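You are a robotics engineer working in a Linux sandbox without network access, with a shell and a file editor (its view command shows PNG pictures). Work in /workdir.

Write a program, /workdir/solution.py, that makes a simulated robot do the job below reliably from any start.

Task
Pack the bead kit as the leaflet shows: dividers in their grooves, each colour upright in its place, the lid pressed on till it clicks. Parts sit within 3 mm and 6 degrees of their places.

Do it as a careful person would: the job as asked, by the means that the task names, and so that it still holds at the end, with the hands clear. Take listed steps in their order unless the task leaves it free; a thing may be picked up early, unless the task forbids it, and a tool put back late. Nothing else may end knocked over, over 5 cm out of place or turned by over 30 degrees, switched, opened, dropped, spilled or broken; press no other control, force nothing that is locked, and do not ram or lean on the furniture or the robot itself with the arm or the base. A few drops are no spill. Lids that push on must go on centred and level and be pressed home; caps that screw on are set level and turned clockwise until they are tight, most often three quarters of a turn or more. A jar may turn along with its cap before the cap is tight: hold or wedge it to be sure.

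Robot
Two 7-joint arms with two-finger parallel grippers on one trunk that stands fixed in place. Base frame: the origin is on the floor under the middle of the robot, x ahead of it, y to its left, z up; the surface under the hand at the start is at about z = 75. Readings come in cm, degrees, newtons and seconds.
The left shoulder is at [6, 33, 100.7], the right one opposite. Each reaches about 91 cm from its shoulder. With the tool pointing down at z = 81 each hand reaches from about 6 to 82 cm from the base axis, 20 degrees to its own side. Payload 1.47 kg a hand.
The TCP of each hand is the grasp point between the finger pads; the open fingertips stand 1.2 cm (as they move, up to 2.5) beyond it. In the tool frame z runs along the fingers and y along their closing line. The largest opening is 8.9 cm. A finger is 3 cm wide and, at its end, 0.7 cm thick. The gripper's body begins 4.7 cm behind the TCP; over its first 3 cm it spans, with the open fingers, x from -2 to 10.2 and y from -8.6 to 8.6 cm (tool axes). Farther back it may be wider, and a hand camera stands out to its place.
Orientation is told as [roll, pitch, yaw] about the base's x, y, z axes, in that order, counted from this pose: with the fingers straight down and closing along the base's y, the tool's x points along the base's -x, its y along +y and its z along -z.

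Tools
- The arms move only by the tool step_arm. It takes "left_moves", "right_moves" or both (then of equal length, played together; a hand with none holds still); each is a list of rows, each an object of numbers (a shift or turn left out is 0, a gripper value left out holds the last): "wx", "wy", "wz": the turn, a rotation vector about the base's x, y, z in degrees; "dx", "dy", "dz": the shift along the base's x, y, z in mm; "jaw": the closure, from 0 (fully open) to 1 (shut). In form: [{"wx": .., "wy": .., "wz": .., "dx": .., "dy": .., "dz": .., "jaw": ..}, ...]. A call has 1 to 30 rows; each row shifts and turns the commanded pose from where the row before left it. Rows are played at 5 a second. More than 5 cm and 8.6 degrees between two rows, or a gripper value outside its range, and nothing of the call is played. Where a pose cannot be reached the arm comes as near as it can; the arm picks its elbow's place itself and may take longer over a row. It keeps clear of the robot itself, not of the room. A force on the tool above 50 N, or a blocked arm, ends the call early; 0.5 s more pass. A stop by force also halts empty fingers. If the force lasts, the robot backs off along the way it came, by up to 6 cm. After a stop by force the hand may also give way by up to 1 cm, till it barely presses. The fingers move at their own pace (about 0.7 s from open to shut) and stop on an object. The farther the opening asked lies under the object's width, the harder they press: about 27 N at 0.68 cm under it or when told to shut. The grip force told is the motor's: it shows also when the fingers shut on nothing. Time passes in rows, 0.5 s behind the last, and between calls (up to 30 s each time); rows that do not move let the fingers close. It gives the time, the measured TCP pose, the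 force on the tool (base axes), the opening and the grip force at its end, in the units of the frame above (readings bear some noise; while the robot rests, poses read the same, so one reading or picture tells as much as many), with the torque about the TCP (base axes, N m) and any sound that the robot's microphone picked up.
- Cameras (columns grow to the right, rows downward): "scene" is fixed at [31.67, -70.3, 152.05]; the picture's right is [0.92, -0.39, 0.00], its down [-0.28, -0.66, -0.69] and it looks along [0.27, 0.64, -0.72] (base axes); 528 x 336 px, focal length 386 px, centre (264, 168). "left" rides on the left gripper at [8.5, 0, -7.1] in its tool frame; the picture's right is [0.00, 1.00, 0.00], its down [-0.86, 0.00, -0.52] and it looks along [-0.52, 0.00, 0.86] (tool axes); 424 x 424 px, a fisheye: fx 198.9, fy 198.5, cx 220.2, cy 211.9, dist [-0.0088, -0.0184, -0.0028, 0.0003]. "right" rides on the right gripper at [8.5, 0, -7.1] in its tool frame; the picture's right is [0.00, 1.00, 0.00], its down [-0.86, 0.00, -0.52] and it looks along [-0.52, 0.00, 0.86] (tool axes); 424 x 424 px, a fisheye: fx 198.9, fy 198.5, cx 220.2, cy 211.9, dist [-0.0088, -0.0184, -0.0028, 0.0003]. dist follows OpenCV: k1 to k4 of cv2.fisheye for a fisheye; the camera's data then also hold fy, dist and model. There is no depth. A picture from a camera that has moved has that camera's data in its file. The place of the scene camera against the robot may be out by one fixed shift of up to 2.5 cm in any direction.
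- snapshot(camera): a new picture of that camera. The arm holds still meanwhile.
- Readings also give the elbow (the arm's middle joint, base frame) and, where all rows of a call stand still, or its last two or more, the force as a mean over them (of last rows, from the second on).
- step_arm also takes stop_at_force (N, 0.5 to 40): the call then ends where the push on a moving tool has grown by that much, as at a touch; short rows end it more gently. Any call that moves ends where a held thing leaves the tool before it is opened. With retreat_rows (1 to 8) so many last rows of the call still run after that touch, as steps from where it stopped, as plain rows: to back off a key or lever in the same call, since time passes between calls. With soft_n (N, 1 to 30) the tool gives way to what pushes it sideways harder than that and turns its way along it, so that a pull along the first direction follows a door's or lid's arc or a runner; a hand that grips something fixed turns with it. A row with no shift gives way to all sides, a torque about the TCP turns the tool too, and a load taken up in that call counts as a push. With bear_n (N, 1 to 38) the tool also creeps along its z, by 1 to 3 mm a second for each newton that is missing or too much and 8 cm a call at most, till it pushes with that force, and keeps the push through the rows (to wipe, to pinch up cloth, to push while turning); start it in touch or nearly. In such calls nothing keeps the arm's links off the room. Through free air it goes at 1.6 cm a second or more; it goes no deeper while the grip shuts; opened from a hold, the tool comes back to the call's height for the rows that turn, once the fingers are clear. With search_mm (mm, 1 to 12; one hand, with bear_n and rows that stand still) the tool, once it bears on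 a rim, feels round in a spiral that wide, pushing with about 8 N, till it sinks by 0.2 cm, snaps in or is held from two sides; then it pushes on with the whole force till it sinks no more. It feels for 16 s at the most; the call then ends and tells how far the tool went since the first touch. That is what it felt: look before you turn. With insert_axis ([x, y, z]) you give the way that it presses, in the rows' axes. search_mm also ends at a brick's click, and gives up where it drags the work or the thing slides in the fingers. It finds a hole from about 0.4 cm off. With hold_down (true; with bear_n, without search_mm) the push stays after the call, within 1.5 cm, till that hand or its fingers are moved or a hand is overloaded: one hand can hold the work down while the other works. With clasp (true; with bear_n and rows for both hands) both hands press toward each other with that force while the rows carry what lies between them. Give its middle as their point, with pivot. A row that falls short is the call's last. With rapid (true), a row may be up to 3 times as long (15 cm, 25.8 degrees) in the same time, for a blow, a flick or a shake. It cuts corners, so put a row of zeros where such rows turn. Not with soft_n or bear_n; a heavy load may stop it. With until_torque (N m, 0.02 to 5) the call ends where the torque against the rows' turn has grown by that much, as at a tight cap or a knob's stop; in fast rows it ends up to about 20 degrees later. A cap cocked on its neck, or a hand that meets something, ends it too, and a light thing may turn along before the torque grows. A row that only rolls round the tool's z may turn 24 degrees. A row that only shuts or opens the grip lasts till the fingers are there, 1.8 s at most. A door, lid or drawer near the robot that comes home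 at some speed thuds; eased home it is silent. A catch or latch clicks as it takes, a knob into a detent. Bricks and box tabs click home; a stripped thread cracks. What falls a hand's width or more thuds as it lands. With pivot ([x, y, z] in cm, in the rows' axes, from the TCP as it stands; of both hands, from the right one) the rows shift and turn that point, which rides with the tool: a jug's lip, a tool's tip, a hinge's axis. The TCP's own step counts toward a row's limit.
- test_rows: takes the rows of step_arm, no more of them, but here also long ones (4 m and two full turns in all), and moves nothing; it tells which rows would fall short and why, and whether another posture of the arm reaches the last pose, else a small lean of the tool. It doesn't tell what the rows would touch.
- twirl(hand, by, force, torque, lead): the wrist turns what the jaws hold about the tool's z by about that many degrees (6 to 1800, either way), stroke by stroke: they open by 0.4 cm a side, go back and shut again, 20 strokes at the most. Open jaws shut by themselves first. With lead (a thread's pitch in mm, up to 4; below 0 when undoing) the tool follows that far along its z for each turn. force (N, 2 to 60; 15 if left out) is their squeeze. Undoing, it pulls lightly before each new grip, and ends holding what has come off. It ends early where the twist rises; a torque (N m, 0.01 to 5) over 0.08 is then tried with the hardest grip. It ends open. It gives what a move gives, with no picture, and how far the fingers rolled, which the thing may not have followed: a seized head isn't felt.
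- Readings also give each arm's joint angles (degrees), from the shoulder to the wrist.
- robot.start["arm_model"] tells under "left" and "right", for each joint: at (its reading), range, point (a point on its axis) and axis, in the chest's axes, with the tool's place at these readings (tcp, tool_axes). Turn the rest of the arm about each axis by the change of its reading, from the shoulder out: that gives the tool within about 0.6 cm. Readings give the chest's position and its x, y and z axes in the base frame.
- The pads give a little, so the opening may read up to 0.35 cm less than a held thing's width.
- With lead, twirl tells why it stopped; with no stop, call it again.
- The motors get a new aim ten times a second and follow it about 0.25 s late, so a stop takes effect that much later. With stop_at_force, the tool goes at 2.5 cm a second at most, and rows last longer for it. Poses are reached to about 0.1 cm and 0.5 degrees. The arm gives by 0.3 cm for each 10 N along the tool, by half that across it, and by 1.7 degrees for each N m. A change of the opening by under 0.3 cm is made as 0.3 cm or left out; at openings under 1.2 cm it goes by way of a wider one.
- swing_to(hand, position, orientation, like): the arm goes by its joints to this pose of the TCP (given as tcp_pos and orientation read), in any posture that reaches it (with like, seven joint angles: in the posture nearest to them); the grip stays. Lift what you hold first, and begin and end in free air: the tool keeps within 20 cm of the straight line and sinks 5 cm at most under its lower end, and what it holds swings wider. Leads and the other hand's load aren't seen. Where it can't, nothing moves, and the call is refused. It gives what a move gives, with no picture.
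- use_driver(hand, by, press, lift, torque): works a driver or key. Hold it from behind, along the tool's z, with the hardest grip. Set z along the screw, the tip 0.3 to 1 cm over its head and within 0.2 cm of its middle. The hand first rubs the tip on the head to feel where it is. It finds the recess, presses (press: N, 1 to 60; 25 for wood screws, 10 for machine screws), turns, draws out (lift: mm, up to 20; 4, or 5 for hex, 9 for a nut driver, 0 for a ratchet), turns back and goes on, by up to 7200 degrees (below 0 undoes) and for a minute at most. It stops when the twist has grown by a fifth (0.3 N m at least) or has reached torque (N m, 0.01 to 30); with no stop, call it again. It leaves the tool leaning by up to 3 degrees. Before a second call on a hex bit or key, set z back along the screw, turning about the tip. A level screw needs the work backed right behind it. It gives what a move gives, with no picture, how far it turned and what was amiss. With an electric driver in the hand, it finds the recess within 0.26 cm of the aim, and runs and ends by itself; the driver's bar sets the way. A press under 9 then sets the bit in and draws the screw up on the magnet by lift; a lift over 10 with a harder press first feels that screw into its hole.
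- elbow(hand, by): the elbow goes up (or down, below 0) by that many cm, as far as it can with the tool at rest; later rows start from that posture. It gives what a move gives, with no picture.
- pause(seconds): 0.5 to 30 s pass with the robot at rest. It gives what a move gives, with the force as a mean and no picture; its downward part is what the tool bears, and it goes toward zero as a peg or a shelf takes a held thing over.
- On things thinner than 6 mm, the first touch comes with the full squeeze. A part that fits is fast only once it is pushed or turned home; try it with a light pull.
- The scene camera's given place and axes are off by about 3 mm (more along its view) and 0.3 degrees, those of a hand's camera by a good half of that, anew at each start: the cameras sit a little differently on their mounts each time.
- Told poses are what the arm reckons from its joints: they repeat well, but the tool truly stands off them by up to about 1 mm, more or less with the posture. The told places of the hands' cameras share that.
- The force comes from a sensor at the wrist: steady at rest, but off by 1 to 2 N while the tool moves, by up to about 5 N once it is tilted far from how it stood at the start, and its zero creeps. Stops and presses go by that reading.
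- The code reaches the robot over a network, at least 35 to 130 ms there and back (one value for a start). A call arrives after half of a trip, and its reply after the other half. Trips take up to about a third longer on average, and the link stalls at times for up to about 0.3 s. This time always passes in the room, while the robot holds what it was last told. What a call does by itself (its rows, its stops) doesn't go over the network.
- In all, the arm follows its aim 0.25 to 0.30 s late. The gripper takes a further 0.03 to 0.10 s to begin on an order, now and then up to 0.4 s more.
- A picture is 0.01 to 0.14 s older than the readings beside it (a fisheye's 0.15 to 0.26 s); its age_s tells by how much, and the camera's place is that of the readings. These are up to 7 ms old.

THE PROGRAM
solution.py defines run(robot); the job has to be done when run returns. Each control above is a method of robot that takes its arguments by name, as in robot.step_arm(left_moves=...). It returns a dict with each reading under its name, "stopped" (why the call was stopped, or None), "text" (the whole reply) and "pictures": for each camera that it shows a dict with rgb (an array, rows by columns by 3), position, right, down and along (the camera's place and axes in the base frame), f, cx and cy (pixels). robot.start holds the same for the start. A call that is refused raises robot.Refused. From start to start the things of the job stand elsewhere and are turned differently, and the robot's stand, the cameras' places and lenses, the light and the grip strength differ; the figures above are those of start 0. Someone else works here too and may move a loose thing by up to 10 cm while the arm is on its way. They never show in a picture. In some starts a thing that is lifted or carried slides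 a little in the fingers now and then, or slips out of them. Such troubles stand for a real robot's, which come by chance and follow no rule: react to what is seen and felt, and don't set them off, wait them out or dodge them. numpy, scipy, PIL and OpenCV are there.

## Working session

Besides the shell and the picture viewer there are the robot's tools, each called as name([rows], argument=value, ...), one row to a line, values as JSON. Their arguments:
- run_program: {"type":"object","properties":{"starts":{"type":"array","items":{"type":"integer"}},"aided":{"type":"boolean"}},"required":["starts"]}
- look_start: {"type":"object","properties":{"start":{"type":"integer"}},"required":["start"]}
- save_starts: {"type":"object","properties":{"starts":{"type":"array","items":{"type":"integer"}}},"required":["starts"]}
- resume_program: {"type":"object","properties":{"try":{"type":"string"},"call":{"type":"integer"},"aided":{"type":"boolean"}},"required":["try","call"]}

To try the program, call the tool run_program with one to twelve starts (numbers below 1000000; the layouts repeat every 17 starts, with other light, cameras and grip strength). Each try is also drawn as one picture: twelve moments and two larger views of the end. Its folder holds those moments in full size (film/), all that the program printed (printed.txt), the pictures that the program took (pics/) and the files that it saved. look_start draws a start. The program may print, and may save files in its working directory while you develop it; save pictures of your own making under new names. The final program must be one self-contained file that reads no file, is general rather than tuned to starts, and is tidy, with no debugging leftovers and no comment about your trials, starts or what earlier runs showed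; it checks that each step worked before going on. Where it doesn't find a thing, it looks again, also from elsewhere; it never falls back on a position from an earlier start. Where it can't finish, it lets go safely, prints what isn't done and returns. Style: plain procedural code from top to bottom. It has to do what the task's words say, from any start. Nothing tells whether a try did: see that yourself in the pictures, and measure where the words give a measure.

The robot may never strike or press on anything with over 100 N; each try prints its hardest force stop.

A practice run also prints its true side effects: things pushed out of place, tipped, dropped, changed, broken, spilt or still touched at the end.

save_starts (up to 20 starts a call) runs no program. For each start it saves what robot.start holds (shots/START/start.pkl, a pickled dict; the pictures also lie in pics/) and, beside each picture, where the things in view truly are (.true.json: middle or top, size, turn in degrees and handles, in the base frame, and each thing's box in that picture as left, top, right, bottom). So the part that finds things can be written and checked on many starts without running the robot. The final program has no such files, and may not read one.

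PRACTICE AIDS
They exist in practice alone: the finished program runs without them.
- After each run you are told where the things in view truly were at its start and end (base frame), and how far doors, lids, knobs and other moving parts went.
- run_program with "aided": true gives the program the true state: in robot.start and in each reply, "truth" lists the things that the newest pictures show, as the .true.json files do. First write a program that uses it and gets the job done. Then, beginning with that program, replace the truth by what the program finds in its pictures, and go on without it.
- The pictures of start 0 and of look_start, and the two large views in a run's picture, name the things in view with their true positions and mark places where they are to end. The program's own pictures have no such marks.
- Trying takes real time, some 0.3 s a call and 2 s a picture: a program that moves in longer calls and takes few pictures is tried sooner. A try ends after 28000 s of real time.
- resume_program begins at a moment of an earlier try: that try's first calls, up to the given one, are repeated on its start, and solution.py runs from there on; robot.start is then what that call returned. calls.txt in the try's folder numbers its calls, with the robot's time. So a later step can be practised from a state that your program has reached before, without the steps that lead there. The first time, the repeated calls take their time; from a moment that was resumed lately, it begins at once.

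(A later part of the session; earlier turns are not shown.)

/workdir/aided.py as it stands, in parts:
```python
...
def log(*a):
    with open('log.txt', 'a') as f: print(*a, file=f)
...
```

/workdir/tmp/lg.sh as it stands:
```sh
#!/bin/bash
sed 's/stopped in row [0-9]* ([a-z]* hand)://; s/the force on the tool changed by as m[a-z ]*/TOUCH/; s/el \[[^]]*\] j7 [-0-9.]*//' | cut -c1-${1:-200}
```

```bash
cd /workdir
python - <<'E'
import re,numpy as np,glob
E=[]
for f in ['runs/007_start%d/log.txt'%i for i in (4,5,8,14,15)]:
    for l in open(f):
        m=re.match(r'([\d.]+) >(\[.*?\]) ([lr]) (\[.*?\]) (\[.*?\]) F (\[.*?\]) op ([\d.]+) .* el (\[.*?\]) j7 ([-\d.]+)',l)
        if m and 'stopped' not in l:
            a=np.array(eval(m[2])); p=np.r_[eval(m[4]),eval(m[5])]; e=p-a; e[5]=(e[5]+180)%360-180
            if a[2]<87: E.append(e)
E=np.array(E); print(len(E)); print(np.percentile(E,[1,10,50,90,99],axis=0).round(2))
E
grep -A3 -E "snap [0-9]+ long (held|over)" runs/007_start5/log.txt | bash tmp/lg.sh 170;  grep -A3 -E "snap [0-9]+ short (over)" runs/007_start5/log.txt | bash tmp/lg.sh 170 | head -12; grep -A22 -E "snap [0-9]+ lid over" runs/007_start5/log.txt | bash tmp/lg.sh 190
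```

```text
664
[[-0.15 -0.17 -0.17 -0.4  -0.3  -0.34]
 [-0.09 -0.07 -0.11 -0.2  -0.2  -0.2 ]
 [-0.02  0.01 -0.02  0.    0.    0.  ]
 [ 0.05  0.09  0.05  0.2   0.2   0.2 ]
 [ 0.12  0.17  0.12  0.44  0.4   0.4 ]]
  snap 20 long held
     truth long divider [68.5, 10.0, 82.5] -90.0 0
62.5 >[59.0, 10.0, 85.0, 0.0, 0.0, 90.0] l [58.93, 9.99, 84.92] [0.1, 0.2, 90.1] F [-0.1, 0.1, -0.2] op 0.24 21.0   
63.8 >[59.0, 10.0, 83.4, 0.0, 0.0, 90.0] l [58.97, 10.0, 83.38] [0.1, 0.2, 90.1] F [0.2, -0.1, -0.2] op 0.24 20.3   
  snap 21 long over
     truth long divider [59.0, 10.0, 80.9] -90.0 0
67.4 >[59.0, 10.0, 79.9, 0.0, 0.0, 90.0] l [59.02, 9.99, 80.11] [0.1, 0.2, 90.1] F [0.3, 0.2, 0.6] op 0.24 21.0   TOUCH
68.6 grip 1.8 l [59.02, 9.99, 80.11] [0.1, 0.2, 90.1] F [0.4, -0.1, 0.0] op 1.79 0.0   
  snap 26 short over
     truth short divider [59.0, 17.4, 81.1] 0.0 0
87.5 >[59.0, 17.4, 80.2, 0.0, 0.0, 0.0] l [59.05, 17.31, 81.07] [-0.1, 0.1, -0.1] F [0.3, 0.0, 0.5] op 0.24 21.0   TOUCH
88.7 grip 1.5 l [59.05, 17.29, 81.12] [-0.1, 0.0, -0.1] F [0.6, -0.8, 1.4] op 1.47 0.0   
--
  snap 31 short over
     truth short divider [59.0, 12.5, 81.1] 0.0 0
107.3 >[59.0, 12.5, 80.2, 0.0, 0.0, 0.0] l [59.0, 12.43, 81.08] [-0.1, -0.3, 0.0] F [0.1, 0.1, 0.2] op 0.24 20.9   TOUCH
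108.6 grip 1.5 l [59.01, 12.42, 81.15] [-0.2, -0.3, 0.0] F [0.1, -0.4, 1.3] op 1.47 0.0   
--
  snap 36 short over
     truth short divider [59.0, 7.7, 81.2] 0.0 0
  snap 106 lid over
     truth bead kit lid [59.1, 10.1, 82.3] -90.0 0
469.6 >[59.0, 10.0, 82.0, 0.0, 0.0, 90.0] l [59.0, 9.96, 83.24] [-0.1, -0.1, 90.2] F [-0.4, -0.3, 0.1] op 1.2 24.0   TOUCH
  snap 107 lid on
     truth bead kit lid [59.1, 10.0, 80.5] -90.0 0
471.0 grip 3 l [59.0, 9.96, 83.24] [-0.1, -0.1, 90.2] F [-0.4, -0.1, 0.0] op 3.01 0.1   
472.5 >[59.0, 10.0, 85.7, -0.1, -0.1, 90.2] l [59.02, 9.98, 85.73] [-0.1, -0.1, 90.2] F [-0.4, -0.2, 0.2] op 3.01 0.2   
473.7 grip 0 l [59.02, 9.98, 85.73] [-0.1, -0.1, 90.2] F [-0.4, -0.1, 0.1] op 0.0 18.0   
  snap 108 lid free
475.6 >[59.0, 10.0, 83.5, -0.1, -0.1, 90.2] l [59.04, 9.95, 84.74] [-0.1, -0.1, 90.2] F [-0.5, -0.4, 0.5] op 0.0 18.3   TOUCH
478.1 >[59.0, 10.0, 84.7, -0.1, -0.1, 90.2] l [59.1, 9.91, 84.7] [-0.4, 0.0, 90.2] F [-3.8, 0.7, 10.5] op 0.0 18.1   
{'name': 'bead kit lid', 'centre': [59.1, 10.0, 80.5], 'size': [25.8, 11.1, 3.6], 'yaw': -90.0, 'tilt': 0, 'foot_top_z': [78.7, 82.3]}
480.6 >[59.1, 9.9, 84.7, -0.4, 0.0, 90.2] l [59.08, 9.9, 84.58] [-0.4, 0.0, 90.1] F [-9.2, 3.3, 19.8] op 0.0 17.7   ['heard: snap']
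{'name': 'bead kit lid', 'centre': [59.1, 10.0, 80.4], 'size': [25.8, 11.1, 3.6], 'yaw': -90.0, 'tilt': 0, 'foot_top_z': [78.6, 82.2]}
483.1 >[59.1, 9.9, 84.6, -0.4, 0.0, 90.1] l [59.09, 9.89, 84.57] [-0.5, 0.0, 90.1] F [-14.4, 5.7, 30.7] op 0.0 18.4   
{'name': 'bead kit lid', 'centre': [59.1, 10.0, 80.4], 'size': [25.8, 11.1, 3.6], 'yaw': -90.0, 'tilt': 0, 'foot_top_z': [78.6, 82.2]}
485.6 >[59.1, 9.9, 84.6, -0.5, 0.0, 90.1] l [59.1, 9.88, 84.56] [-0.5, 0.0, 90.1] F [-18.8, 7.8, 39.1] op 0.0 18.2   
{'name': 'bead kit lid', 'centre': [59.1, 10.0, 80.4], 'size': [25.8, 11.1, 3.6], 'yaw': -90.0, 'tilt': 0, 'foot_top_z': [78.6, 82.2]}
487.6 >[59.1, 9.9, 90.0, -0.5, 0.0, 90.1] l [59.03, 10.04, 87.7] [-0.2, 0.0, 90.1] F [-0.6, -0.4, 0.1] op 0.0 18.3   
  snap 109 lid done
     truth pony bead pack [56.8, 9.9, 78.1] 117.0 0
488.8 >[59.1, 9.9, 90.0, -0.5, 0.0, 90.1] l [59.03, 10.03, 87.7] [-0.3, 0.0, 90.1] F [-0.4, -0.3, 0.1] op 0.0 18.7   
492.5 >[47.0, 48.0, 97.0, 0.0, 0.0, 60.0] l [46.98, 48.08, 94.71] [0.1, 0.1, 60.2] F [-0.6, -0.4, 0.1] op 0.0 18.8   
```

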